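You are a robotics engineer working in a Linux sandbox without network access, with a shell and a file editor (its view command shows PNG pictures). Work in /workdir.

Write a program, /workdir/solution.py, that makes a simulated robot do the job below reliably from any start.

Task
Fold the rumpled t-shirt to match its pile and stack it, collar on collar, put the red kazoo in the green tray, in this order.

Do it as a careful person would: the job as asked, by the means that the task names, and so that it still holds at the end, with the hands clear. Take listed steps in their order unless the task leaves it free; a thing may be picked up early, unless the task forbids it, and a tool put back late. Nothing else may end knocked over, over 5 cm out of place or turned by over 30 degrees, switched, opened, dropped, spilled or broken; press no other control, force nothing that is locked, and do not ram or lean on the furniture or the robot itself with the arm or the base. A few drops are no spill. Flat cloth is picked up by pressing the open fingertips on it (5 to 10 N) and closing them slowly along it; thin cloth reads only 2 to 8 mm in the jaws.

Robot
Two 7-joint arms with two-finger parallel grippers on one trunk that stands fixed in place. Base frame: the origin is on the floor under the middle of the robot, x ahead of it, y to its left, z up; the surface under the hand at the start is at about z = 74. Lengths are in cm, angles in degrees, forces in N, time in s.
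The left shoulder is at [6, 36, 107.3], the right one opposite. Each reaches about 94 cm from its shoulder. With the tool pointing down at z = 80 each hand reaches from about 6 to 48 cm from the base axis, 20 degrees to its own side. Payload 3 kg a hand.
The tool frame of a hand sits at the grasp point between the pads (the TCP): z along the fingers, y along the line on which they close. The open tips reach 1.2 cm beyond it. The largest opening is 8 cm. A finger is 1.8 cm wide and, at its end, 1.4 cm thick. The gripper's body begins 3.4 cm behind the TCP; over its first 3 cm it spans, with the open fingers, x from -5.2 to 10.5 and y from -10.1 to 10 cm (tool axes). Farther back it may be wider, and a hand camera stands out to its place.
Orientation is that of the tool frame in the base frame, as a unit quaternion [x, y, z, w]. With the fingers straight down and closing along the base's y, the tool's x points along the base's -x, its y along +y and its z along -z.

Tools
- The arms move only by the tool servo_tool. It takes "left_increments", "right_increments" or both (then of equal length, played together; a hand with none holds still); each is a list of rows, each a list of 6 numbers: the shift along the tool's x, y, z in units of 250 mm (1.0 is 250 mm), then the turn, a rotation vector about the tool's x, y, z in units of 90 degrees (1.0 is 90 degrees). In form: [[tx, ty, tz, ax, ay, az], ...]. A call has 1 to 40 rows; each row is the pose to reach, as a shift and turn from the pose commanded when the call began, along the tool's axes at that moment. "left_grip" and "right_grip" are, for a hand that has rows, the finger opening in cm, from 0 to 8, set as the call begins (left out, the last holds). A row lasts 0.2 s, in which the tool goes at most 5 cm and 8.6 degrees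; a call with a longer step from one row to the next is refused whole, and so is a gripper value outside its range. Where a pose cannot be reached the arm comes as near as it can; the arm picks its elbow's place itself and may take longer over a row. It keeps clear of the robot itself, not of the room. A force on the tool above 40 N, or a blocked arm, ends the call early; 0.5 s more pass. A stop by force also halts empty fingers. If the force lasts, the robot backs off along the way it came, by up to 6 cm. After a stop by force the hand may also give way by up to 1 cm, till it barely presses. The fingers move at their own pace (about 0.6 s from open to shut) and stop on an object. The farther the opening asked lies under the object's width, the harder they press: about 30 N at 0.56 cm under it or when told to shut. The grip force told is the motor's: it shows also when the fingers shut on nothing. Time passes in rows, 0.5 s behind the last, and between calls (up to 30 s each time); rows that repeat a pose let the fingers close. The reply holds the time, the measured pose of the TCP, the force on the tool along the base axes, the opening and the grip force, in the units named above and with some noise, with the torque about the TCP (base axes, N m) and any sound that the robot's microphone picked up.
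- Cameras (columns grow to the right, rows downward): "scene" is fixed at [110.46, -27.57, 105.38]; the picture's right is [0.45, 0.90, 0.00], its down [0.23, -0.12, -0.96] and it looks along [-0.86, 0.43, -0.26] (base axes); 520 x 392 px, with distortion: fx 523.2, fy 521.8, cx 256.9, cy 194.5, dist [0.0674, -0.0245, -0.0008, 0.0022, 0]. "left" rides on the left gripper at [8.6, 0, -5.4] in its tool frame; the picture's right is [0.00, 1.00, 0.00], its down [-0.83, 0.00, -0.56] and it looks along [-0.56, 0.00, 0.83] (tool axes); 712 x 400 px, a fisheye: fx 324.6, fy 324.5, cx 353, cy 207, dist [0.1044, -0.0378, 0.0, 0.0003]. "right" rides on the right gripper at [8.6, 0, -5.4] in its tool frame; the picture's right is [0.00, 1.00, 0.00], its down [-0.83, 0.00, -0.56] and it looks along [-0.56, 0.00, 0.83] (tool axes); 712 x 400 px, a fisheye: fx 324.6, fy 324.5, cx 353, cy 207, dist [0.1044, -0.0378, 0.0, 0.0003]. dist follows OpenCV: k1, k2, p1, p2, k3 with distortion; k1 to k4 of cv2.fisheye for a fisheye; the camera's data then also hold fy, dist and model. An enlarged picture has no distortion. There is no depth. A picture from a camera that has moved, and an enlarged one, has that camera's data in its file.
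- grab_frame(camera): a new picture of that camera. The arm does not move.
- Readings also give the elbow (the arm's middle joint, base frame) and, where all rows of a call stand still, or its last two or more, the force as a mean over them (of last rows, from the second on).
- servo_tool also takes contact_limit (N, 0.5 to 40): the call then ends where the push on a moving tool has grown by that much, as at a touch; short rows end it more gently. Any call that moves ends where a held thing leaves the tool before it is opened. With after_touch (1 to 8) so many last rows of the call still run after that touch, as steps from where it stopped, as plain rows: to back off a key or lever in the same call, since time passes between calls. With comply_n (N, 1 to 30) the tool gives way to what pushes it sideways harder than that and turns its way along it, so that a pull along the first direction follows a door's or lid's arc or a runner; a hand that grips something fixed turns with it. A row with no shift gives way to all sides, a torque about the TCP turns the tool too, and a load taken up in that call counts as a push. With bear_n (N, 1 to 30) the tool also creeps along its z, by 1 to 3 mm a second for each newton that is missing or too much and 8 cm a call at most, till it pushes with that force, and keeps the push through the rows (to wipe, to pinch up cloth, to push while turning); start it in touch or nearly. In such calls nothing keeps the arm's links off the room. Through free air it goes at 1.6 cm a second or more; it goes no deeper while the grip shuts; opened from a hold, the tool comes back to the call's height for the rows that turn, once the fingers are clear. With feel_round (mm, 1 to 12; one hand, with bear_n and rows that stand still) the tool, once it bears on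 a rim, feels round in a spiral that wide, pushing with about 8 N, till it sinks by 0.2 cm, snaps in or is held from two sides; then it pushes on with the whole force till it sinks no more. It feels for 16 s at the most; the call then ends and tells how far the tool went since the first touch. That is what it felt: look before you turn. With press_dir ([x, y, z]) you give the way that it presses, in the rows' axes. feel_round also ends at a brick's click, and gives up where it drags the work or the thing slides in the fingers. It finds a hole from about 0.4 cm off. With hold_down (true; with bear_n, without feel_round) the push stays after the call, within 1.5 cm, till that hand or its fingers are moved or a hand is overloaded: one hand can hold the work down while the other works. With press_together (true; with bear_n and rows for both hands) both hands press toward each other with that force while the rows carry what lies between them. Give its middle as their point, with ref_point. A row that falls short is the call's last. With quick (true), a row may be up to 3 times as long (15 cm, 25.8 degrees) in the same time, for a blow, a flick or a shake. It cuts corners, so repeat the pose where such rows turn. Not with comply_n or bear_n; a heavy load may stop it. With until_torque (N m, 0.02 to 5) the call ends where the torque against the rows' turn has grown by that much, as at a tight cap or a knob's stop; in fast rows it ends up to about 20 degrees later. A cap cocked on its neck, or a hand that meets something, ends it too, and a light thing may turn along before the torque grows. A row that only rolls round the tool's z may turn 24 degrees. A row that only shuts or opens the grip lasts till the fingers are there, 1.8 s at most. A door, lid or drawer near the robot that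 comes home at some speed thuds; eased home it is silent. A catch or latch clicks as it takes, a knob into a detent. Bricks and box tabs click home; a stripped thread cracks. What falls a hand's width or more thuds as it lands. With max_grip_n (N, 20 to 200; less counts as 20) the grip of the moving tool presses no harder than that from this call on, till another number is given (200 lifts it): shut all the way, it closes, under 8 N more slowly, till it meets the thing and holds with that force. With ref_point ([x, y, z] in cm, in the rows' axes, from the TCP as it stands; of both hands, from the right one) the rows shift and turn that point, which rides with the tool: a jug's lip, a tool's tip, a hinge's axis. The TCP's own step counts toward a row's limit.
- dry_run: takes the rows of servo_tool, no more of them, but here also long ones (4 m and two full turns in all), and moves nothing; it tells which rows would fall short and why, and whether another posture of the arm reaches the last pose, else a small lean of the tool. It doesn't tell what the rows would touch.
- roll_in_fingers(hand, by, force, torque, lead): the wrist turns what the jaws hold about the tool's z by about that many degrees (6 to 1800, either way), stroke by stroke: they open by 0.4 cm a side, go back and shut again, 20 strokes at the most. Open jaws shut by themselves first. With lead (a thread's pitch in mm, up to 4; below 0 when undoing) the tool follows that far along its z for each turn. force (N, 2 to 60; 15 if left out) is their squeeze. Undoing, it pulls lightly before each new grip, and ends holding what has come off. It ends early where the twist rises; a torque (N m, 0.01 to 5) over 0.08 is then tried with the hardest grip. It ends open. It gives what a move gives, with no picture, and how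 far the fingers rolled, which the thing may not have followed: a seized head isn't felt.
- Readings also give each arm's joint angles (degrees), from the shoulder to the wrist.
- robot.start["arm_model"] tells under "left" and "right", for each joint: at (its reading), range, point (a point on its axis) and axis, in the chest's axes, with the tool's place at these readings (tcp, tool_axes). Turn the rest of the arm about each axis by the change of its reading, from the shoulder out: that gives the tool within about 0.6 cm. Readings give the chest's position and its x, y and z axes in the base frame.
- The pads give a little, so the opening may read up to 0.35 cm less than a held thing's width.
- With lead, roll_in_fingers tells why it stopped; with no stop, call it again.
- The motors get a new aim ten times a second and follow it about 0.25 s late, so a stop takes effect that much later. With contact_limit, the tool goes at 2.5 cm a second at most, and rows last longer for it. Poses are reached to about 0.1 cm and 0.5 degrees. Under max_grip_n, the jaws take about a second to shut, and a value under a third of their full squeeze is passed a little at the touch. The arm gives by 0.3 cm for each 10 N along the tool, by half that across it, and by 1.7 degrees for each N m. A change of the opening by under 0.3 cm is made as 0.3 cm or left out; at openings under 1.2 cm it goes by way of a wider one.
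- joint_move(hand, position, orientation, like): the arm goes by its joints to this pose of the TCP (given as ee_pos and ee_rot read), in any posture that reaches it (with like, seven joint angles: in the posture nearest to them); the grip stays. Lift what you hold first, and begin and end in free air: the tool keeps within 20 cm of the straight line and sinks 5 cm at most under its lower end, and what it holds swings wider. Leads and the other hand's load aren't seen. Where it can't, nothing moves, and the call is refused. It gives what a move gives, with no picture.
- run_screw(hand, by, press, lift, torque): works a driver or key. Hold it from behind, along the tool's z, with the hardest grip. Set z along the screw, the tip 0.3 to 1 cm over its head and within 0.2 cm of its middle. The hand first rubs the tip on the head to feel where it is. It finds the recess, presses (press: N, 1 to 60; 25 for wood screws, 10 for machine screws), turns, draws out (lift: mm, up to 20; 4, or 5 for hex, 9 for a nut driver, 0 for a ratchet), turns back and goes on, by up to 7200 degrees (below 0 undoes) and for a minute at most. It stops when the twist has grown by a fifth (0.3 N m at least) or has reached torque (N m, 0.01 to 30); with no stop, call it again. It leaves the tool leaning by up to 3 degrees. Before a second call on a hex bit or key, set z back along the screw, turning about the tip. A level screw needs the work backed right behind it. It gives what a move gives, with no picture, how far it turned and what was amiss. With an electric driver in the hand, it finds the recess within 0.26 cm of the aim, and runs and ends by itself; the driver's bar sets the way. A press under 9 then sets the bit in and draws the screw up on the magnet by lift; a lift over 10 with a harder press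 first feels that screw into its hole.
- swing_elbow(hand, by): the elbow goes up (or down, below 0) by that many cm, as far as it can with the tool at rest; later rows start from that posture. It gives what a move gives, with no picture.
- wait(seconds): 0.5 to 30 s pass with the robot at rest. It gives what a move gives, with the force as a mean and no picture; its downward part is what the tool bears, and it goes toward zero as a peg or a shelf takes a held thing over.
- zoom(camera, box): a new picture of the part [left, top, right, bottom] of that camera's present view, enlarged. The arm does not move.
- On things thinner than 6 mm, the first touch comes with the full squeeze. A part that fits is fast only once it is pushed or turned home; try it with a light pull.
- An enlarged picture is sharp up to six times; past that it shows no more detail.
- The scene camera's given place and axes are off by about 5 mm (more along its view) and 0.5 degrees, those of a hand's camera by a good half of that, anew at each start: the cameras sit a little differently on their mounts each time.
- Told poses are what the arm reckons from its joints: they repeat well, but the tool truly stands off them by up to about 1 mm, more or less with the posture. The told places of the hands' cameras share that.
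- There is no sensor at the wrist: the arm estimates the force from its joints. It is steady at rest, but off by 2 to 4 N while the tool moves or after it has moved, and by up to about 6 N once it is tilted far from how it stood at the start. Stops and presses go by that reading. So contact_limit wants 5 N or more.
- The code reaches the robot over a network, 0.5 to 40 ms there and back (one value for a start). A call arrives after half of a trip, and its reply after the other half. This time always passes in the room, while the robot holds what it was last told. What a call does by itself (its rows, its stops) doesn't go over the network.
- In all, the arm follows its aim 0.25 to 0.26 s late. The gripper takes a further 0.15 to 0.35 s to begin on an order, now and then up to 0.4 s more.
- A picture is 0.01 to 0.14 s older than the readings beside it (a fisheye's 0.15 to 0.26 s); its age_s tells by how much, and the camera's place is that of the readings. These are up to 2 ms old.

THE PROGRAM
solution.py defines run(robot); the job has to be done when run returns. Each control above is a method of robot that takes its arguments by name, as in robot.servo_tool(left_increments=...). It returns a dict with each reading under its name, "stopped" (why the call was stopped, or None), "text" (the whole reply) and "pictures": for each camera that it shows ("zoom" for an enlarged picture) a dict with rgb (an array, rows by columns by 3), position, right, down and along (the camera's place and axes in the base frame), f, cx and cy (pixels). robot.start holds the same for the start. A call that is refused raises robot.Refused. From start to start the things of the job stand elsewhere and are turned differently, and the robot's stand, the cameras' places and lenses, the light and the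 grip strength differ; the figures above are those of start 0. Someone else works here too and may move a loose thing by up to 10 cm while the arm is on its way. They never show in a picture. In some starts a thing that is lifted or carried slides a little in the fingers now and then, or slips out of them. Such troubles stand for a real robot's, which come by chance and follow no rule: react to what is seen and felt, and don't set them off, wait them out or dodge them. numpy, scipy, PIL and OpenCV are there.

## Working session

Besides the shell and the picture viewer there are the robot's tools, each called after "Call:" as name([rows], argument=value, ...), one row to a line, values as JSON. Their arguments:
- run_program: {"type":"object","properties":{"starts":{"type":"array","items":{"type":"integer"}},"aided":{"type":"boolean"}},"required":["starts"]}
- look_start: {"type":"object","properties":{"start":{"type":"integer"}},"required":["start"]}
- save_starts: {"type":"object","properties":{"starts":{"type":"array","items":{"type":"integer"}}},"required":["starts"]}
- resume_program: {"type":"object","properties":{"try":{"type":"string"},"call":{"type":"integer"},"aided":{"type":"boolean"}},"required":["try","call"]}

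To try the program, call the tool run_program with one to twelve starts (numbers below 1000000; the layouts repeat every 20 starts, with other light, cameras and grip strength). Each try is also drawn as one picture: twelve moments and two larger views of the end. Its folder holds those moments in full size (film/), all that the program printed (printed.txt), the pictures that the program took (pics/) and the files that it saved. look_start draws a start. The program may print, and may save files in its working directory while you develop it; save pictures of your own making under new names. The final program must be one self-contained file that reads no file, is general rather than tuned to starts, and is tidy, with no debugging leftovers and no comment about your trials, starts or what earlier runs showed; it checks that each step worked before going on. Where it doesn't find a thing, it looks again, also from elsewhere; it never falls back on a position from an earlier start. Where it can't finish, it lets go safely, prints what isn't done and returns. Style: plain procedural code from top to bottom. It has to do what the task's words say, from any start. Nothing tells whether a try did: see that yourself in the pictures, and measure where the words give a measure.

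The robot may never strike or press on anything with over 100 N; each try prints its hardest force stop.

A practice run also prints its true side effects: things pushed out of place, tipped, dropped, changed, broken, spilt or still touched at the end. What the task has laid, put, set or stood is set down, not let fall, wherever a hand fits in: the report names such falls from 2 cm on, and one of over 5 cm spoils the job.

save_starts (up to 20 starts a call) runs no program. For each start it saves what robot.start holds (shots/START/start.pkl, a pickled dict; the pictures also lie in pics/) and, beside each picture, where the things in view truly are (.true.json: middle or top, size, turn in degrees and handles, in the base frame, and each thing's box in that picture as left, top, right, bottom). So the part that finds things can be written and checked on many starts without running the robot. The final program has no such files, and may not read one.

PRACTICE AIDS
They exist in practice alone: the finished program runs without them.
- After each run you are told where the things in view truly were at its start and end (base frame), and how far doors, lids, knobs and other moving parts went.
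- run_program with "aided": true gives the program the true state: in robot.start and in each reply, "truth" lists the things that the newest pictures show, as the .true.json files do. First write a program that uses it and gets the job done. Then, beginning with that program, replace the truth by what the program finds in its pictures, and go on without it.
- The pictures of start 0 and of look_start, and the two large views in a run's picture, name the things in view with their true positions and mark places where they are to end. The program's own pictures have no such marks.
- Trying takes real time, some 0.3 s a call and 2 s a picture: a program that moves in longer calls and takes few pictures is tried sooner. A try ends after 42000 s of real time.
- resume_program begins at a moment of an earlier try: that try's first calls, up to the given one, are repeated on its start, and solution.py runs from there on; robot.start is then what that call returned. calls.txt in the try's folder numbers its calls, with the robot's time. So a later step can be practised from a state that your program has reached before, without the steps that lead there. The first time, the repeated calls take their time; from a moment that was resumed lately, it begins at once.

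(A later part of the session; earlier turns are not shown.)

```bash
cd /workdir && cat src/d_cloth.py
```

```text
# ---------------------------------------------------------------- handling cloth

ORIGINS = GRID[50:380:7, 200:640:7].reshape(-1, 2)  # the places tried for laying cloth

# In the tool's frame: the underside of the gripper's body and of its camera, and the open fingertips.
BODY = np.array([[x, y, -3.4] for x in (-2.6, 0, 2.6) for y in np.linspace(-10.5, 10.5, 11)]
                + [[x, y, -3.6] for x in (7, 9, 10.8) for y in (-2.2, 0, 2.2)])
TIPS = np.array([[x, y, 1.2] for x in (-0.9, 0.9) for y in (-3, -1, 1, 3)])


def clearance(pose):
    """How far the gripper stays over the pile and the other things, and its body over the table."""
    points = pose[:3] + frame(pose).apply(np.vstack([BODY, TIPS]))
    floor = np.select([at(now["board"], points[:, :2]), at(now["things"], points[:, :2])],
                      [now["pile"]["top"], TABLE + 2.7], [TABLE] * len(BODY) + [0] * len(TIPS))
    return (points[:, 2] - floor).min()


def pinch_poses(hand, place, yaw, turn=0, freedom=90):
    """Poses for a pinch with both fingertips level, best first; the wrist can go on by the turn."""
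    middle = middle_yaw(hand, place)
    found = []
    for offset in [angle for angle in (0, 15, -15, 30, -30, 50, -50, 70, -70, 90) if abs(angle) <= freedom]:
        for flip in (0, 180):
            spin = middle + wrap(yaw + offset + flip - middle)
            strain = max(abs(spin - middle), abs(spin + turn - middle))
            for lean in (0, 10, -10, 20, -20, 30, -30):
                pose = np.concatenate([place, [TABLE + 1.3 + 0.004 * abs(lean), spin], lean * unit(spin)])
                if strain < 150 and NEAREST < wrist_distance(hand, pose) < REACH + 1.5:
                    found.append((abs(offset) + 0.7 * abs(lean) + 0.1 * strain + 0.4 * max(strain - 110, 0), pose))
    found.sort(key=lambda item: item[0])
    return list(islice((pose for _, pose in found if clearance(pose) > 0.4), 3))


def approach(hand, pose):
    above = pose_at(hand, pose[:2], pose[2] + 13, pose[3], pose[4:])
    return [above] + [pose + [0, 0, height, 0, 0, 0] for height in (3.2, 1.0, 0)]


def choose(options, then=None):
    """The best pinch pose for each hand with which the arms get there, and on along a given way."""
    for poses in sorted(product(*(enumerate(poses) for poses in options.values())),
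                        key=lambda pairs: sum(rank for rank, _ in pairs))[:6]:
        poses = dict(zip(options, (pose for _, pose in poses)))
        onward = then(poses) if then else {hand: [] for hand in poses}
        if reachable({hand: approach(hand, pose)[::3] + onward[hand] for hand, pose in poses.items()}):
            return poses
    return None


def holding(hand):
    return 0.1 < gap(hand) < 2.5


def nip(hands):
    """Close the fingers along the cloth that they press on and lift a little; tell whether all hold."""
    move({hand: [now[hand], raised(hand, 0.5), raised(hand, 1.5)] for hand in hands}, [1, 0.5, 1], grip=0)
    return all(holding(hand) for hand in hands)


def pinch(poses, width=4.0):
    """Press the open fingertips on the cloth with about 8 N and nip it."""
    paths = {hand: approach(hand, pose) for hand, pose in poses.items()}
    arrived = move({hand: path + path[-1:] for hand, path in paths.items()}, [9, 4.8, 2.2, 0.5, 1],
                   grip=width, pressing=True)
    if not arrived and any(now[hand][2] > pose[2] + 4 for hand, pose in poses.items()):
        return False
    if arrived:
        force = {hand: now["reply"][hand + "_ft_force"][2] for hand in poses}
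        if not all(4 < value < 16 for value in force.values()):
            move({hand: [raised(hand, np.clip((value - 8) * 0.03, -0.2, 0.6))] for hand, value in force.items()},
                 1, pressing=True)
    return nip(poses)


def let_go(strokes, width=3.0):
    """Open, stroke the pinched tuft flat and rise."""
    move({hand: [now[hand]] + [now[hand] + [*stroke, height, 0, 0, 0] for height in (0, 5)]
          for hand, stroke in strokes.items()}, [1, 2, 2.5], grip=width)


def put_down():
    """Lay down whatever the hands still hold, clear of the other things, and let go."""
    held = [hand for hand in HANDS if holding(hand)]
    high = [hand for hand in held if now[hand][2] > TABLE + 10]
    if len(high) == 1:
        hand, other = high[0], HANDS[high[0] == "left"]
        move({other: [raised(other, max(0, TABLE + 20 - now[other][2])), rest_pose(other)]}, 8, grip=4)
        _, origin, angle = best_place([0], lambda angle: lying_cost(everywhere(lattice(-18, 18, 20), angle))
                                      + strain([(hand, [-16, 0]), (hand, [16, 0])], angle))
        yaw = easy_yaw(hand, origin, now[hand][3], 360)
        move({hand: [pose_at(hand, origin + [16, 0], TABLE + 48, yaw), pose_at(hand, origin - [16, 0], TABLE + 4, yaw)]}, 4.8)
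        now["shirt"] = origin
    elif high:
        move({hand: [pose_at(hand, now[hand][:2], max(TABLE + 4, floor_at(now[hand][:2]) + 4), now[hand][3])]
              for hand in high}, 4.8)
    if held:
        let_go({hand: [0, 0] for hand in held}, 5)


def floor_at(place):
    return now["pile"]["top"] if at(grown(now["board"], 10), place) else TABLE


def everywhere(points, angle):
    return ORIGINS[:, None] + turned(np.reshape(points, (-1, 2)), angle)


def crowding(spots, margin, name="room"):
    """A cost for each origin that grows where its spots come nearer to an obstacle than the margin."""
    room = at(now[name], spots).min(1)
    return np.maximum(margin - room, 0) ** 2 + 40 * np.maximum(-room, 0)


def lying_cost(spots):
    return 2 * crowding(spots, 4.5) + 1.5 * np.maximum(2.5 - at(now["inside"], spots).min(1), 0) ** 2


def strain(stops, angle):
    """A cost for each origin that grows where the hands' stops lie too far from their shoulders, or too near."""
    distances = np.hstack([length(everywhere(point, angle) - SHOULDER[hand][:2]) for hand, point in stops])
    return (0.5 * np.maximum(distances - 75, 0) ** 2 + 5 * np.maximum(distances - 81, 0) ** 2
            + np.maximum(30 - distances, 0) ** 2 + 0.0005 * (distances - 52) ** 2).sum(1)


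def best_place(angles, cost):
    """The least of a cost over all origins and these angles, and the origin and angle that have it."""
    costs = np.array([cost(angle) + 0.002 * (angle - np.mean(angles)) ** 2 for angle in angles])
    turn, index = np.unravel_index(costs.argmin(), costs.shape)
    return costs.min(), ORIGINS[index], angles[turn]


def tip_near(edge, place, outward, within=7):
    """The most outstanding point of an outline near a place, or None."""
    close = edge[length(edge - place) < within]
    if len(close) == 0:
        return None
    return close[np.argmax((close - place) @ outward - 0.3 * length(close - place))]


def inset(mask, tip, by):
    """The point so far from a tip toward the cloth behind it."""
    cloth = GRID[mask]
    return tip + by * unit(heading(cloth[length(cloth - tip) < 4].mean(0) - tip))


def workable(mask):
    """The part of the shirt on which the fingers can come down."""
    free = mask & (now["room"] > 2.5) & (now["inside"] > 0.8)
    return (patches(free, 10) or [mask])[0]


def corners_of(shirt, side):
    """The hem corner and the cuff's tip of one side: where to pinch each, and how far it lies from its place."""
    mask = workable(shirt["mask"])
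    edge = contour_of(mask)[0]
    found = []
    for corner, outward in ((HEM, [0.7, -0.7]), (CUFF, [1, 0.1])):
        place = placed(shirt["fit"], corner * [side, 1])
        tip = tip_near(edge, place, np.multiply(outward, [side, 1]) @ shirt["fit"][:2], 11)
        found.append((None, 99) if tip is None else (inset(mask, tip, 2.1), length(tip - place)))
    return found


# ---------------------------------------------------------------- spreading the shirt

def pair_poses(middle, angle, half, z, yaws):
    return {hand: pose_at(hand, middle + turned([0, SIDE[hand] * half], angle), z, yaws[hand] + angle)
            for hand in HANDS}


def pair_of(places):
    """Middle, turn from the y axis and half length of the line between the hands' places."""
    line = places["left"][:2] - places["right"][:2]
    return (places["left"][:2] + places["right"][:2]) / 2, wrap(heading(line) - 90), length(line) / 2


def plan_lay(cloth, stops, half, side, strip=None):
    """Plan to lay cloth given across and along the line between the hands, trailing to one side of that line."""
    depth, flip = cloth[:, 0].max(), np.array([side, 1])
    stops = [(hand, [0, SIDE[hand] * half]) for hand in HANDS] + [(hand, point * flip) for hand, point in stops]
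    starts = [(hand, [side * (depth + 6), SIDE[hand] * half]) for hand in HANDS]

    def cost(angle):
        later = 0 if strip is None else np.minimum(half_fold_cost(turned(strip * flip, angle)), 12)
        return (lying_cost(everywhere(cloth * flip, angle)) + strain(stops, angle) + later
                + 0.6 * crowding(everywhere((cloth + [6, 0]) * flip, angle), 3) + 0.05 * strain(starts, angle))

    least, middle, angle = best_place(range(-40, 41, 8), cost)
    note("  lay cost %.1f" % least, middle.round(), angle, side)
    return {"cost": least, "middle": middle, "angle": angle, "side": side, "depth": depth, "half": half,
            "centre": middle + turned([side * depth / 2, 0], angle)}


def lay_out(plan, longest):
    """Lift the shirt by both hands till it hangs free, stretch it gently and draw it out flat on the table."""
    middle, angle, half = pair_of(now)
    yaws = {hand: now[hand][3] - angle for hand in HANDS}
    trail = plan["side"] * unit(plan["angle"])
    top = TABLE + plan["depth"] + 6
    run = plan["depth"] + 14
    while run > 20:
        poses = pair_poses(plan["middle"] + run * trail, plan["angle"], longest / 2, top, yaws)
        if all(length(pose[4:]) < 32 and length(pose[:2] - SHOULDER[hand][:2]) > 26 and pose[0] > 24
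               for hand, pose in poses.items()):
            break
        run -= 1
    start = plan["middle"] + run * trail
    half = min(half, longest / 2 - 3) - 0.5
    way = [pair_poses(middle + (start - middle) * part, angle + (plan["angle"] - angle) * turn, half, z, yaws)
           for part, turn, z in ((0, 0, TABLE + 9), (0.3, 0.5, top - 16), (0.7, 1, top), (1, 1, top))]
    if not move({hand: [poses[hand] for poses in way] for hand in HANDS}, [3, 6, 6, 4]):
        return False
    taut = pair_poses(start, plan["angle"], longest / 2, top, yaws)
    move({hand: [pose] for hand, pose in taut.items()}, 0.5, contact_limit=5)
    if not all(holding(hand) for hand in HANDS):
        return False
    half = pair_of(now)[2] - 1.3
    last = min(half, plan["half"] + 1)
    way = [pair_poses(plan["middle"] + back * trail, plan["angle"], span, z, yaws)
           for back, span, z in ((run, half, top - 1), (7, half, TABLE + 7.5), (0, last, TABLE + 2.8))]
    now["shirt"] = plan["centre"]
    if not move({hand: [poses[hand] for poses in way] for hand in HANDS}, [1, 4.8, 3]):
        return False
    let_go({hand: -3 * trail for hand in HANDS}, 3.5)
    return True


def loose_tip(shirt, spent):
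    """Where to pinch a tip of the shirt that is sharp, far out and has stitching near it."""
    mask = workable(shirt["mask"])
    cloth = GRID[mask]
    tips = hull(cloth)
    lines, body = cKDTree(shirt["features"][1][0]), cKDTree(cloth)
    sharp = 1 - body.query_ball_point(tips, 4, return_length=True) * CELL ** 2 / 25
    score = 2 * sharp + length(tips - cloth.mean(0)) / 20 - 0.25 * np.minimum(lines.query(tips)[0], 4)
    for side in (1, -1):
        score += 0.7 * np.exp(-length(tips - placed(shirt["fit"], HEM * [side, 1])) ** 2 / 10)
    for place in spent:
        score -= 2 * np.exp(-length(tips - place) ** 2 / 50)
    for tip in tips[np.argsort(-score)]:
        place = inset(mask, tip, 1.9)
        yield place, heading(place - tip) - 90


def hang_and_spread(shirt, spent):
    """Hang the shirt from one tip, take the point that hangs lowest as well, and lay it out between the two."""
    for place, yaw in islice(loose_tip(shirt, spent), 0, 12, 2):
        poses = choose({"right": pinch_poses("right", place, yaw)})
        if poses:
            break
    else:
        return False
    spent.append(place)
    if not pinch(poses):
        return False
    spent.clear()
    stops = [("left", [-20, 0]), ("left", [-4, 0]), ("right", [21, 0])]
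    line = np.vstack([lattice(-18, 9, 14), [[-23, 0], [15, 0], [21, 0]]])
    _, middle, angle = best_place(range(-60, -19, 8),
                                  lambda angle: lying_cost(everywhere(line, angle)) + strain(stops, angle))
    along = unit(angle)
    yaw = easy_yaw("right", middle, angle)
    turn = yaw - now["right"][3]
    start = middle - 23 * along
    way = [raised("right", 6), pose_at("right", (place + middle) / 2, TABLE + 30, yaw - turn / 2),
           pose_at("right", start + 4 * along, TABLE + 54, yaw), pose_at("right", start, TABLE + 54, yaw),
           pose_at("right", start, TABLE + 51, yaw), pose_at("right", middle + 21 * along, TABLE + 8, yaw)]
    now["shirt"] = middle
    if not move({"right": way}, [3, 8, 8, 2, 1.5, 4.8]) or not holding("right"):
        return False
    view = view_pose("left", middle - 17 * along + [0, 4], 38, -30, lean=22)
    move({"left": [view] * 3}, 9, grip=8)
    mask = shirt_mask(snap("left"), middle - 10 * along)
    if mask is None:
        return False
    mask = workable(mask)
    edge = contour_of(mask)[0]
    place = inset(mask, edge[np.argmax(length(edge - now["right"][:2]) * ((edge - now["right"][:2]) @ along < 0))], 2.1)
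    _, angle, half = pair_of({"left": place, "right": now["right"]})
    poses = choose({"left": pinch_poses("left", place, angle + 90, -angle)})
    if not poses or not pinch(poses):
        return False
    half = min(half + 3, 21)
    cloth = np.array([[x, k * (half + 3 - 0.4 * x)] for x in range(0, 31, 6) for k in np.linspace(-1, 1, 7)])
    plan = min((plan_lay(cloth, [(hand, [22, 0]) for hand in HANDS], half, side) for side in (1, -1)),
               key=lambda plan: plan["cost"])
    laid = lay_out(plan, 52)
    spent.append(now["right"][:2])
    return laid


def plan_by_side(shirt, side, doubt):
    """Plan to take the shirt by one side's hem corner and cuff and lay it on its front; None if they don't show."""
    (hem, hem_miss), (cuff, cuff_miss) = corners_of(shirt, side)
    if hem_miss > 7 or cuff_miss > 10 or shirt["score"] - 2 * (hem_miss + cuff_miss) < doubt:
        return None
    sleeve_hand = "left" if (cuff - hem) @ unit(heading(hem + cuff - [12, 0]) / 2 + 90) > 0 else "right"
    hem_hand = HANDS[sleeve_hand == "left"]
    places = {sleeve_hand: cuff, hem_hand: hem}
    middle, angle, _ = pair_of(places)
    held = np.array([HEM + [-1.5, 1.5], CUFF - [2.1, 0.2]])
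    along = unit(heading(held[1] - held[0]))
    points = OUTLINE, PATTERN[0][0][::3], lattice(5, 35, 19)[:, ::-1]
    cloth, others, strip = ((part - held.mean(0)) @ np.array([across(along), along * SIDE[sleeve_hand]]).T
                            for part in (np.vstack(points), held * [-1, 1], STRIP))
    stops, half = list(zip((hem_hand, sleeve_hand), others)), length(held[1] - held[0]) / 2
    trailing = np.sign((placed(shirt["fit"], [0, 20]) - middle) @ unit(angle)) * (-1 if shirt["front"] else 1)
    plan = plan_lay(cloth, stops, half, trailing, strip)
    if plan["cost"] > 100:  # No room this way round: lay it on its back, to be turned over by the other side.
        plan = dict(plan_lay(cloth, stops, half, -trailing), cost=100)
    return dict(plan, places=places, turn=plan["angle"] - angle, rank=hem_miss + 0.6 * cuff_miss + 0.05 * plan["cost"])


def side_grip(shirt, doubt):
    """The best plan by a side for which the arms reach both corners, with its pinch poses; or None."""
    plans = [plan for side in (1, -1) if (plan := plan_by_side(shirt, side, doubt))]
    for plan in sorted(plans, key=lambda plan: plan["rank"]):
        yaw = pair_of(plan["places"])[1] + 90
        poses = choose({hand: pinch_poses(hand, place, yaw, plan["turn"]) for hand, place in plan["places"].items()})
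        if poses:
            return plan, poses
    return None


def side_pinches(shirt, side):
    """For each hand the poses in which it can pinch one side's hem corner or cuff to fold them in."""
    (hem, _), (cuff, _) = corners_of(shirt, side)
    if hem is None or cuff is None:
        return {hand: [] for hand in HANDS}
    outward = side * shirt["fit"][0]
    places = sorted([hem + 0.5 * outward, cuff], key=lambda place: -place[1])
    return {hand: pinch_poses(hand, place, heading(outward) + 90, freedom=50) for hand, place in zip(HANDS, places)}


def flat_enough(shirt):
    """Whether the shirt lies open on its front, with all four corners out and in reach."""
    misses = [miss for side in (1, -1) for _, miss in corners_of(shirt, side)]
    edge = shirt["features"][0][0]
    flat = polygon(placed(shirt["fit"], OUTLINE))
    middle = polygon(placed(shirt["fit"], [[-10, 1.5], [10, 1.5], [10, 38], [-10, 38]]))
    note("  flat?", np.round(misses, 1), "overlap %.2f" % shirt["overlap"], "front", shirt["front"], "score %.0f" % shirt["score"], "missing %.0f" % ((middle & ~shirt["mask"]).sum() * CELL ** 2), "out", (~at(grown(flat, 3), edge)).sum())
    return (not shirt["front"] and shirt["overlap"] > 0.88 and max(misses) < 4.5
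            and (middle & ~shirt["mask"]).sum() * CELL ** 2 < 6 and at(grown(flat, 3), edge).all()
            and all(poses for side in (1, -1) for poses in side_pinches(shirt, side).values()))


def spread(passes):
    """Work on the shirt until it lies flat on its front, for as long as there are passes left."""
    spent, by_side = [], 0
    shirt = read_shirt(*see_shirt())
    for _ in passes:
        # Each pass by a side that leaves the shirt unfinished casts more doubt on the fit.
        found = side_grip(shirt, (48, 72, 80, 100, np.inf)[by_side])
        by_side = by_side + 1 if found else 0
        if not (pinch(found[1]) and lay_out(found[0], 38) if found else hang_and_spread(shirt, spent)):
            put_down()
        shirt = read_shirt(*see_shirt())
        if flat_enough(shirt):
            return shirt
    raise Failed("the shirt could not be spread flat")
```

```bash
cd /workdir && cat src/d_fold.py src/d_stack.py
```

```text
# ---------------------------------------------------------------- folding

def arches(poses, goals, low, upright=0):
    """For each hand the arch from its pinch to its goal, which it reaches at the height low."""
    paths = {}
    for hand, pose in poses.items():
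        shift = goals[hand] - pose[:2]
        peak = 0.4 * length(shift)
        paths[hand] = [pose_at(hand, pose[:2] + part * shift, max(pose[2] + rise * peak, low + lift),
                               pose[3], (1 - upright * part) * pose[4:])
                       for part, rise, lift in ((0.2, 0.55, 0.5), (0.5, 1, 1.2), (0.8, 0.55, 0.8), (1, 0, 0))]
    return paths


def fold_side(shirt, side, crease):
    """Fold one side and its sleeve over the line through two points."""
    inward = across(unit(heading(crease[1] - crease[0])))
    inward *= -np.sign(side * shirt["fit"][0] @ inward)

    def way(poses):
        goals = {hand: mirrored(pose[:2], crease[0], inward) - 1.5 * inward for hand, pose in poses.items()}
        return arches(poses, goals, TABLE + 2.7, 1)

    poses = choose(side_pinches(shirt, side), way)
    note("  side", side, poses and {hand: pose.round().tolist() for hand, pose in poses.items()})
    if not poses or not pinch(poses, 3.2) or not move(way(poses), 2.5):
        return False
    let_go({hand: 3 * inward for hand in HANDS}, 2.4)
    return True


def crease_seen(fit, edge, side):
    """How far out the outline runs on a folded side, at the hem and at the shoulder."""
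    u, v = ((edge - fit[2]) @ np.linalg.inv(fit[:2])).T
    chosen = (side * u > 4) & (v > 4) & (v < 35)
    if chosen.sum() < 20:
        return np.full(2, np.inf)
    return np.polyval(np.polyfit(v[chosen], side * u[chosen], 1), [0, 40])


def fold_sides(shirt):
    """Fold both sides in to the pile's width, a little narrower at the hem; give the collar's direction or None."""
    half = now["pile"]["wide"] / 2 + np.array([-1.3, 0.3])
    first = 1 if shirt["fit"][0, 0] < 0 else -1
    if not fold_side(shirt, first, placed(shirt["fit"], np.column_stack([first * half, [0, 40]]))):
        return None
    picture, mask = see_shirt(28, 58)
    features = [contour_of(mask), dark_lines(picture, mask, TABLE + 0.4)]
    pattern = [(points[first * points[:, 0] < 4], normals[first * points[:, 0] < 4]) for points, normals in PATTERN]
    fit = refined(refined(shirt["fit"], features, pattern)[0], features, pattern)[0]
    excess = crease_seen(fit, features[0][0], first) - half
    note("  first crease excess", excess.round(1), "moved", (placed(fit, [0, 20]) - placed(shirt["fit"], [0, 20])).round(1))
    if abs(excess).max() > 3:
        return None
    half = half - np.clip(0.5 * excess, -1, 1)
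    if not fold_side({"fit": fit, "mask": mask}, -first, placed(fit, np.column_stack([-first * half, [0, 40]]))):
        return None
    return heading(fit[1])


def see_strip(toward):
    """The shirt with its sides folded in: hem, direction, length and shoulders; None if it is not straight."""
    _, mask = see_shirt(27, 58)
    angle = toward
    for _ in range(2):
        v, u = turned(GRID[mask], -angle).T
        start, end = np.percentile(v, [0.5, 99.8])
        stations = np.linspace(start + 2.5, end - 5, 12)
        sides = np.array([np.percentile(u[abs(v - station) < 1], [0, 100]) for station in stations])
        slope, offset = np.polyfit(stations, sides.mean(1), 1)
        hem = turned([start, offset + slope * start], angle)
        angle += np.degrees(np.arctan(slope))
    sides -= (offset + slope * stations)[:, None]
    excess = np.diff(sides)[:, 0] - now["pile"]["wide"]
    note("  strip", hem.round(1), round(angle, 1), round(end - start, 1), sides.round(1).T.tolist())
    if not 37 < end - start < 45 or excess.max() > 2.8 or excess[6:].min() < -2.5:
        return None
    v, u = turned(GRID[mask] - hem, -angle).T
    shoulders = [hem + turned([v[abs(u - inner) < 0.5].max() - 1.9, inner], angle) for inner in sides[-1] + [2, -2]]
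    return {"mask": mask, "hem": hem, "angle": angle, "long": end - start, "shoulders": shoulders}


def close_pairs(spots):
    """Poses for two pinches a hand's width apart, the hands leaning apart with their cameras outside."""
    for left, right in sorted([spots, spots[::-1]], key=lambda pair: abs(wrap(heading(pair[1] - pair[0]) + 60))):
        line = heading(right - left)
        skews = dict.fromkeys(np.clip(wrap(-90 - line), -most, most) for most in (30, 45, 15, 58))
        for (first, second), skew in product(((18, 18), (22, 8), (8, 22)), skews):
            away = wrap(line + skew)
            if -175 < away < -5:
                yield {"left": np.array([*left, TABLE + 1.35, away, *(first * unit(away))]),
                       "right": np.array([*right, TABLE + 1.35, away + 180, *(-second * unit(away))])}


def half_fold_cost(spots):
    """A cost for each origin of how badly the hands fit at the half fold's pinches and goals."""
    costs = []
    for poses in islice(close_pairs(spots[:2]), 2):
        costs.append(0.004 * wrap(poses["left"][3] + 90) ** 2)
        for (hand, pose), over in product(poses.items(), (0, 1)):
            pose = pose + over * np.array([*(spots[2] - spots[0]), 2, 0, 0, 0])
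            points = pose[:3] + frame(pose).apply(np.vstack([BODY[::2], TIPS[::3]]))
            for name, top in (("off pile", now["pile"]["top"]), ("room", TABLE + 2.9)):
                costs[-1] += 0.5 * crowding(everywhere(points[points[:, 2] < top, :2], 0), 2.5, name)
            distance = wrist_distance(hand, pose, ORIGINS)
            costs[-1] += np.maximum(distance - REACH + 1.5 - 2 * over, 0) ** 2 + np.maximum(NEAREST + 4 - distance, 0) ** 2
    return np.min(costs, 0)


def apart(poses):
    return {hand: pose_at(hand, pose[:2] + [0, 13 * SIDE[hand]], TABLE + 22, pose[3], pose[4:])
            for hand, pose in poses.items()}


def half_fold_ways(strip, low):
    """The pinches at the shoulders and their ways to so low over the hem for which the hands have room."""
    up = unit(strip["angle"])
    crease = strip["hem"] + (strip["long"] - now["pile"]["long"] - 0.4) * up
    for poses in close_pairs(strip["shoulders"]):
        # The fingers gather the cloth along the line on which they close.
        skew = wrap(poses["left"][3] + 90 - strip["angle"], 180)
        gathered = turned([3, -3.3 * unit(skew)[1]], strip["angle"])
        paths = arches(poses, {hand: mirrored(pose[:2], crease, up) + gathered for hand, pose in poses.items()}, TABLE + low)
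        if all(clearance(pose) > 0.1 and wrist_distance(hand, pose) < REACH + 2.5 for hand, path in paths.items()
               for pose in (poses[hand], path[-1], path[-1] - [*(5 * up), 0, 0, 0, 0])):
            note("   pair", np.round(poses["left"]), np.round(poses["right"]), low, "gathered", turned(gathered, -strip["angle"]).round(1))
            yield poses, paths


def plan_half_fold(strip, lows):
    for poses, paths in (way for low in lows for way in islice(half_fold_ways(strip, low), 4)):
        if reachable({hand: [pose] + approach(hand, poses[hand])[::3] + paths[hand]
                      for hand, pose in apart(poses).items()}):
            return poses, paths
    return None


def shift_strip(strip):
    """Slide the strip by a leading corner at each end to where both hands have room for the half fold."""
    long, left = strip["long"], np.sign(unit(strip["angle"])[1])
    ends = dict(zip(HANDS, np.array([[long - 4.5, 0], [2, 0]])[::int(left)]))

    def cost(angle):
        moves = everywhere(list(ends.values()), angle) - strip["hem"] - turned(list(ends.values()), strip["angle"])
        return (lying_cost(everywhere(lattice(0, long, 19), angle)) + strain(ends.items(), angle)
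                + half_fold_cost(turned(STRIP[:, ::-1], angle)) + 0.1 * length(moves).sum(1))

    _, hem, angle = best_place(90 * left + np.arange(-64, 1, 8), cost)
    turn = wrap(angle - strip["angle"])
    for end in ends.values():
        shift = hem + turned(end, angle) - strip["hem"] - turned(end, strip["angle"])
        end[1] = np.interp(end[0], [0, long], [6.2, 7.6]) * np.sign(shift @ across(unit(strip["angle"] + turn / 2)))
        while at(now["room"], strip["hem"] + turned(end, strip["angle"])) < 4 and abs(end[0] - long / 2) > 11:
            end[0] -= np.sign(end[0] - long / 2)
    note("  shift to", hem, angle, ends)

    def way(poses):
        return {hand: [pose_at(hand, strip["hem"] + part * (hem - strip["hem"])
                               + turned(ends[hand], strip["angle"] + part * turn), TABLE + 2.6,
                               pose[3] + part * turn, turned(pose[4:], part * turn)) for part in (0.25, 0.5, 0.75, 1)]
                for hand, pose in poses.items()}

    poses = choose({hand: pinch_poses(hand, strip["hem"] + turned(end, strip["angle"]), strip["angle"] + 90, turn)
                    for hand, end in ends.items()}, way)
    if poses and pinch(poses, 3) and move(way(poses), 2.5):
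        let_go({hand: 2 * np.sign(end[0] - long / 2) * unit(angle) for hand, end in ends.items()})
        now["shirt"] = hem + long / 2 * unit(angle)
        return angle
    put_down()
    return strip["angle"]


def fold_in_half(toward):
    """Fold the upper half over onto the hem, so that the chest is on top; tell whether that was done."""
    for attempt in range(4):
        strip = see_strip(toward)
        if strip is None:
            return False
        toward, plan = strip["angle"], plan_half_fold(strip, (3.4, 4.1, 5.2)[:2 + attempt])
        if plan is None:
            toward = shift_strip(strip)
            continue
        poses, paths = plan
        move({hand: [pose] for hand, pose in apart(poses).items()}, 9, grip=5)
        folded = pinch(poses, 5) and move(paths, 3)
        if folded:
            let_go({hand: -5 * unit(toward) for hand in HANDS}, 3.5)
        else:
            put_down()
        move({hand: [raised(hand, 8), pose] for hand, pose in apart({hand: now[hand] for hand in HANDS}).items()}, 9)
        if folded:
            now["shirt"] = strip["hem"] + 7 * unit(toward)
            return True
    return False


# ---------------------------------------------------------------- stacking

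# Drawn by a corner, the folded shirt follows like a cart with a wheel so far behind the hand.
WHEEL = 18.0
# The hand's height over the pile, by the way that this wheel has still to go.
RAMP = np.array([[0, 3.2], [5.3, 8], [10.5, 11], [17, 11], [27.5, 7], [38, -2.3]])


def see_packet():
    """The folded shirt on the table: middle, collar direction, size and where its label is; None if not neat."""
    picture, mask = see_shirt(20, 46)
    found = patches(coloured(from_above(picture, TABLE + 1.2), "orange") & grown(mask, 1), 100)
    printed = read_print(picture, TABLE + 2.4, found[0]) if found else None
    if printed is None:
        return None
    angle = printed[1] + wrap(box(found[0])[3] - printed[1], 90)
    v, u = turned(GRID[found[0]] - printed[0], -angle).T
    (fold, _), (right, left) = np.percentile([v, u], [0.5, 99.5], axis=1).T
    collar = COLLAR[1] - PRINT[1]
    packet = {"angle": angle, "long": collar - fold, "wide": left - right,
              "label": -np.array([fold + collar, right + left]) / 2}
    packet["middle"] = printed[0] - turned(packet["label"], angle)
    note("  packet", {k: np.round(x, 1).tolist() for k, x in packet.items()}, "print", printed[1], "end", round(v.max(), 1), "fill %.2f" % squareness(found[0]))
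    pile = now["pile"]
    neat = (-1.2 < packet["long"] - pile["long"] < 3.1 and abs(packet["wide"] - pile["wide"]) < 2.4
            and abs(packet["label"][1]) < 2.2 and v.max() < collar + 3 and squareness(found[0]) > 0.8)
    return packet if neat else None


def rolled(start, legs):
    """The wheel's places and headings along legs that each have a length and a turn."""
    states = [np.array(start, float)]
    for run, turn in legs:
        count = int(np.ceil(max(np.hypot(run, WHEEL * np.radians(turn)) / 3.7, abs(turn) / 7)))
        for _ in range(count):
            states.append(states[-1] + [*(run / count * unit(states[-1][2] + turn / count / 2)), turn / count])
    return np.array(states)


def courses(start, goal):
    """Ways for the wheel that are made of a bend, a straight, a bend and a last gentle bend; and their strain."""
    radii = (-30, -16, -9, -5, 5, 9, 16, 30)
    for last in (15, 0, -15, -30, -45, -60):
        # Lifted over the pile, the shirt swings wide in the last bend.
        aim = goal + [*((1.4 + 0.064 * last) * across(unit(goal[2]))), -1.5 - 0.18 * last]
        entry = rolled(aim, [(-30, -last)])[-1]
        for first, second in product(radii, radii):
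            line = entry[:2] + second * across(unit(entry[2])) - start[:2] - first * across(unit(start[2]))
            if length(line) > abs(second - first):
                straight = heading(line) - np.degrees(np.arcsin((second - first) / length(line)))
                bends = [(radius, turn % (360 * np.sign(radius)))
                         for radius, turn in ((first, straight - start[2]), (second, entry[2] - straight))]
                legs = [(radius * np.radians(turn), turn) for radius, turn in bends]
                legs = [legs[0], (np.sqrt(line @ line - (second - first) ** 2), 0), legs[1], (30, last)]
                if sum(abs(turn) for _, turn in legs) < 400:
                    yield legs, (sum(abs(turn) * (0.01 + 0.3 / abs(radius)) for radius, turn in bends)
                                 + 0.002 * last ** 2 + 0.03 * sum(run for run, _ in legs))


def plan_drag(packet):
    """The hand's places, headings and ways still to go as it draws the folded shirt by a corner onto the pile."""
    pile = now["pile"]
    corner = 1.7 - np.array([packet["long"], packet["wide"]]) / 2
    # Closing the fingers gathers the corner and so draws the rest of the shirt 2 cm nearer.
    start, goal = (np.append(thing["middle"] + turned(corner - back * unit(heading(corner)), thing["angle"]),
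                             thing["angle"] + heading(corner)) for thing, back in ((packet, WHEEL), (pile, WHEEL + 2)))
    outline = rectangle(0, 0, packet["long"], packet["wide"])
    outline = turned(np.vstack([outline, (outline + np.roll(outline, 1, 0)) / 2]) - corner, -heading(corner))
    best = (np.inf,)
    for legs, cost in sorted(courses(start, goal), key=lambda item: item[1]):
        if cost > best[0]:
            break
        states = rolled(start, legs)
        left = np.append(np.cumsum(length(np.diff(states[::-1, :2], axis=0)))[::-1], 0)
        places = states[:, :2] + WHEEL * unit(states[:, 2]).T
        cloth = np.array([place + turned(outline, angle) for place, angle in zip(places, states[:, 2])])
        distance = length(places - SHOULDER["right"][:2])
        cost += (0.1 * (np.maximum(distance - 77, 0) ** 2 + np.maximum(30 - distance, 0) ** 2).sum()
                 + 0.3 * (np.maximum(2.5 - at(now["room"], cloth[left > 33]).min(1, initial=9), 0) ** 2).sum()
                 + 0.05 * (np.maximum(-at(now["inside"], cloth).min(1), 0) ** 2).sum())
        if cost < best[0]:
            best = cost, np.column_stack([places, states[:, 2], left])
            now["legs"] = legs  # dev
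    note("  drag cost %.1f" % best[0], np.round(now["legs"]).tolist())
    return best[1]


def drag_to_pile(packet):
    """Draw the folded shirt up onto the pile, or as far toward it as the wrist turns; tell whether it is there."""
    course = plan_drag(packet)
    top, place = now["pile"]["top"], course[0, :2]
    heights = np.interp(course[:, 3], RAMP[:, 0], np.append(top + RAMP[:-1, 1], TABLE + 2.6))
    middles = np.array([middle_yaw("right", spot) for spot in course[:, :2]])
    options = []
    for yaw in easy_yaw("right", place, course[0, 2] + 90) + np.array([-180, 0, 180]):
        yaws = yaw + course[:, 2] - course[0, 2]
        way = [pose_at("right", *stop) for stop in zip(course[:, :2], heights, yaws)]
        count = np.cumprod(abs(yaws - middles) < 150).sum()
        pose = pose_at("right", place, TABLE + 1.6, yaw)
        options += [(pose, way)] if count == len(way) else []
        options += [(pose, way[:min(count, (course[:, 3] > 46).sum())])]
    for pose, way in sorted(options, key=lambda option: -len(option[1])):
        if len(way) > 3 and reachable({"right": approach("right", pose)[::3] + way[::-2][::-1]}):
            break
    else:
        return False
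    note("  way", len(way), "of", len(course), np.round(way[::-4][::-1]).astype(int).tolist())
    if not pinch({"right": pose}, 5):
        return False
    arrived = move({"right": way[1:]}, 3.9) and holding("right")
    onward = unit(course[length(course[:len(way), :2] - now["right"][:2]).argmin(), 2])
    now["shirt"] = now["right"][:2] - 12 * onward
    if arrived:
        let_go({"right": 1.5 * onward}, 3.5)
    else:
        put_down()
    return arrived and len(way) == len(course)


def lies_true(packet):
    """Whether the folded shirt lies on the pile edge on edge, with its print and collar uncovered and nothing out."""
    pile = now["pile"]
    travel({"right": view_pose("right", pile["middle"], 42)})
    picture, z = snap("right", rectangle(pile["middle"], 0, 46, 46)), pile["top"] + 2.3
    image = from_above(picture, pile["top"] + 0.5)
    found = patches(coloured(image, "orange") & now["table"], 100)
    printed = read_print(picture, z, found[0]) if found else None
    if printed is None:
        return False
    label, angle = printed
    middle = label - turned(packet["label"], angle)
    corners = turned(rectangle(middle, angle, packet["long"], pile["wide"]) - pile["middle"], -pile["angle"])
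    misses = abs(corners - rectangle([0.5, 0], 0, pile["long"] + 0.6, pile["wide"]))
    allowed = (polygon(rectangle(pile["middle"], pile["angle"], pile["long"] + 3, pile["wide"] + 3))
               | polygon(rectangle(middle, angle, packet["long"] + 3, pile["wide"] + 3)))
    disc_top = from_above(picture, z, label + turned([[[2, 1.8], [2.7, 0], [2, -1.8]]], angle))[..., 0]
    note("  stacked", turned(middle - pile["middle"], -pile["angle"]).round(1), round(wrap(angle - pile["angle"])), "misses", misses.round(1).tolist(), "out %.1f" % ((found[0] & ~allowed).sum() * CELL ** 2), "disc", (disc_top / np.median(image[found[0], 0])).round(2), "pile", pile)
    return (misses.max() < 2.5 and (found[0] & ~allowed).sum() * CELL ** 2 < 2
            and disc_top.max() < 0.7 * np.median(image[found[0], 0]))


def stack():
    """Bring the folded shirt onto the pile; tell whether it lies there true."""
    read_pile(look("right", now["pile"]["middle"], 38), now["pile"]["top"], now["pile"]["middle"])
    for _ in range(5):
        packet = see_packet()
        if packet is None:
            return False
        if drag_to_pile(packet):
            return lies_true(packet)
        if on_pile():
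            return False
    return False


def on_pile():
    return length(now["shirt"] - now["pile"]["middle"]) < 14


def take_off_pile():
    """Lift a shirt that lies badly on the pile by its top layer and lay it on the table."""
    pile = now["pile"]
    for shift in ([-2, 0], [2, 3], [-4, -3], [3, -2]):
        offset = turned(now["shirt"] - pile["middle"], -pile["angle"]) + shift
        place = pile["middle"] + turned(np.clip(offset, -6, 6), pile["angle"])
        above = pose_at("right", place, pile["top"] + 5, middle_yaw("right", place))
        travel({"right": above + [0, 0, 10, 0, 0, 0]}, 5)
        move({"right": [above]}, 4)
        move({"right": [above - [0, 0, 4.5, 0, 0, 0]]}, 0.25, contact_limit=6)
        if nip(["right"]) and move({"right": [pose_at("right", place, TABLE + 45, above[3])]}, 3.5):
            put_down()
            return
```

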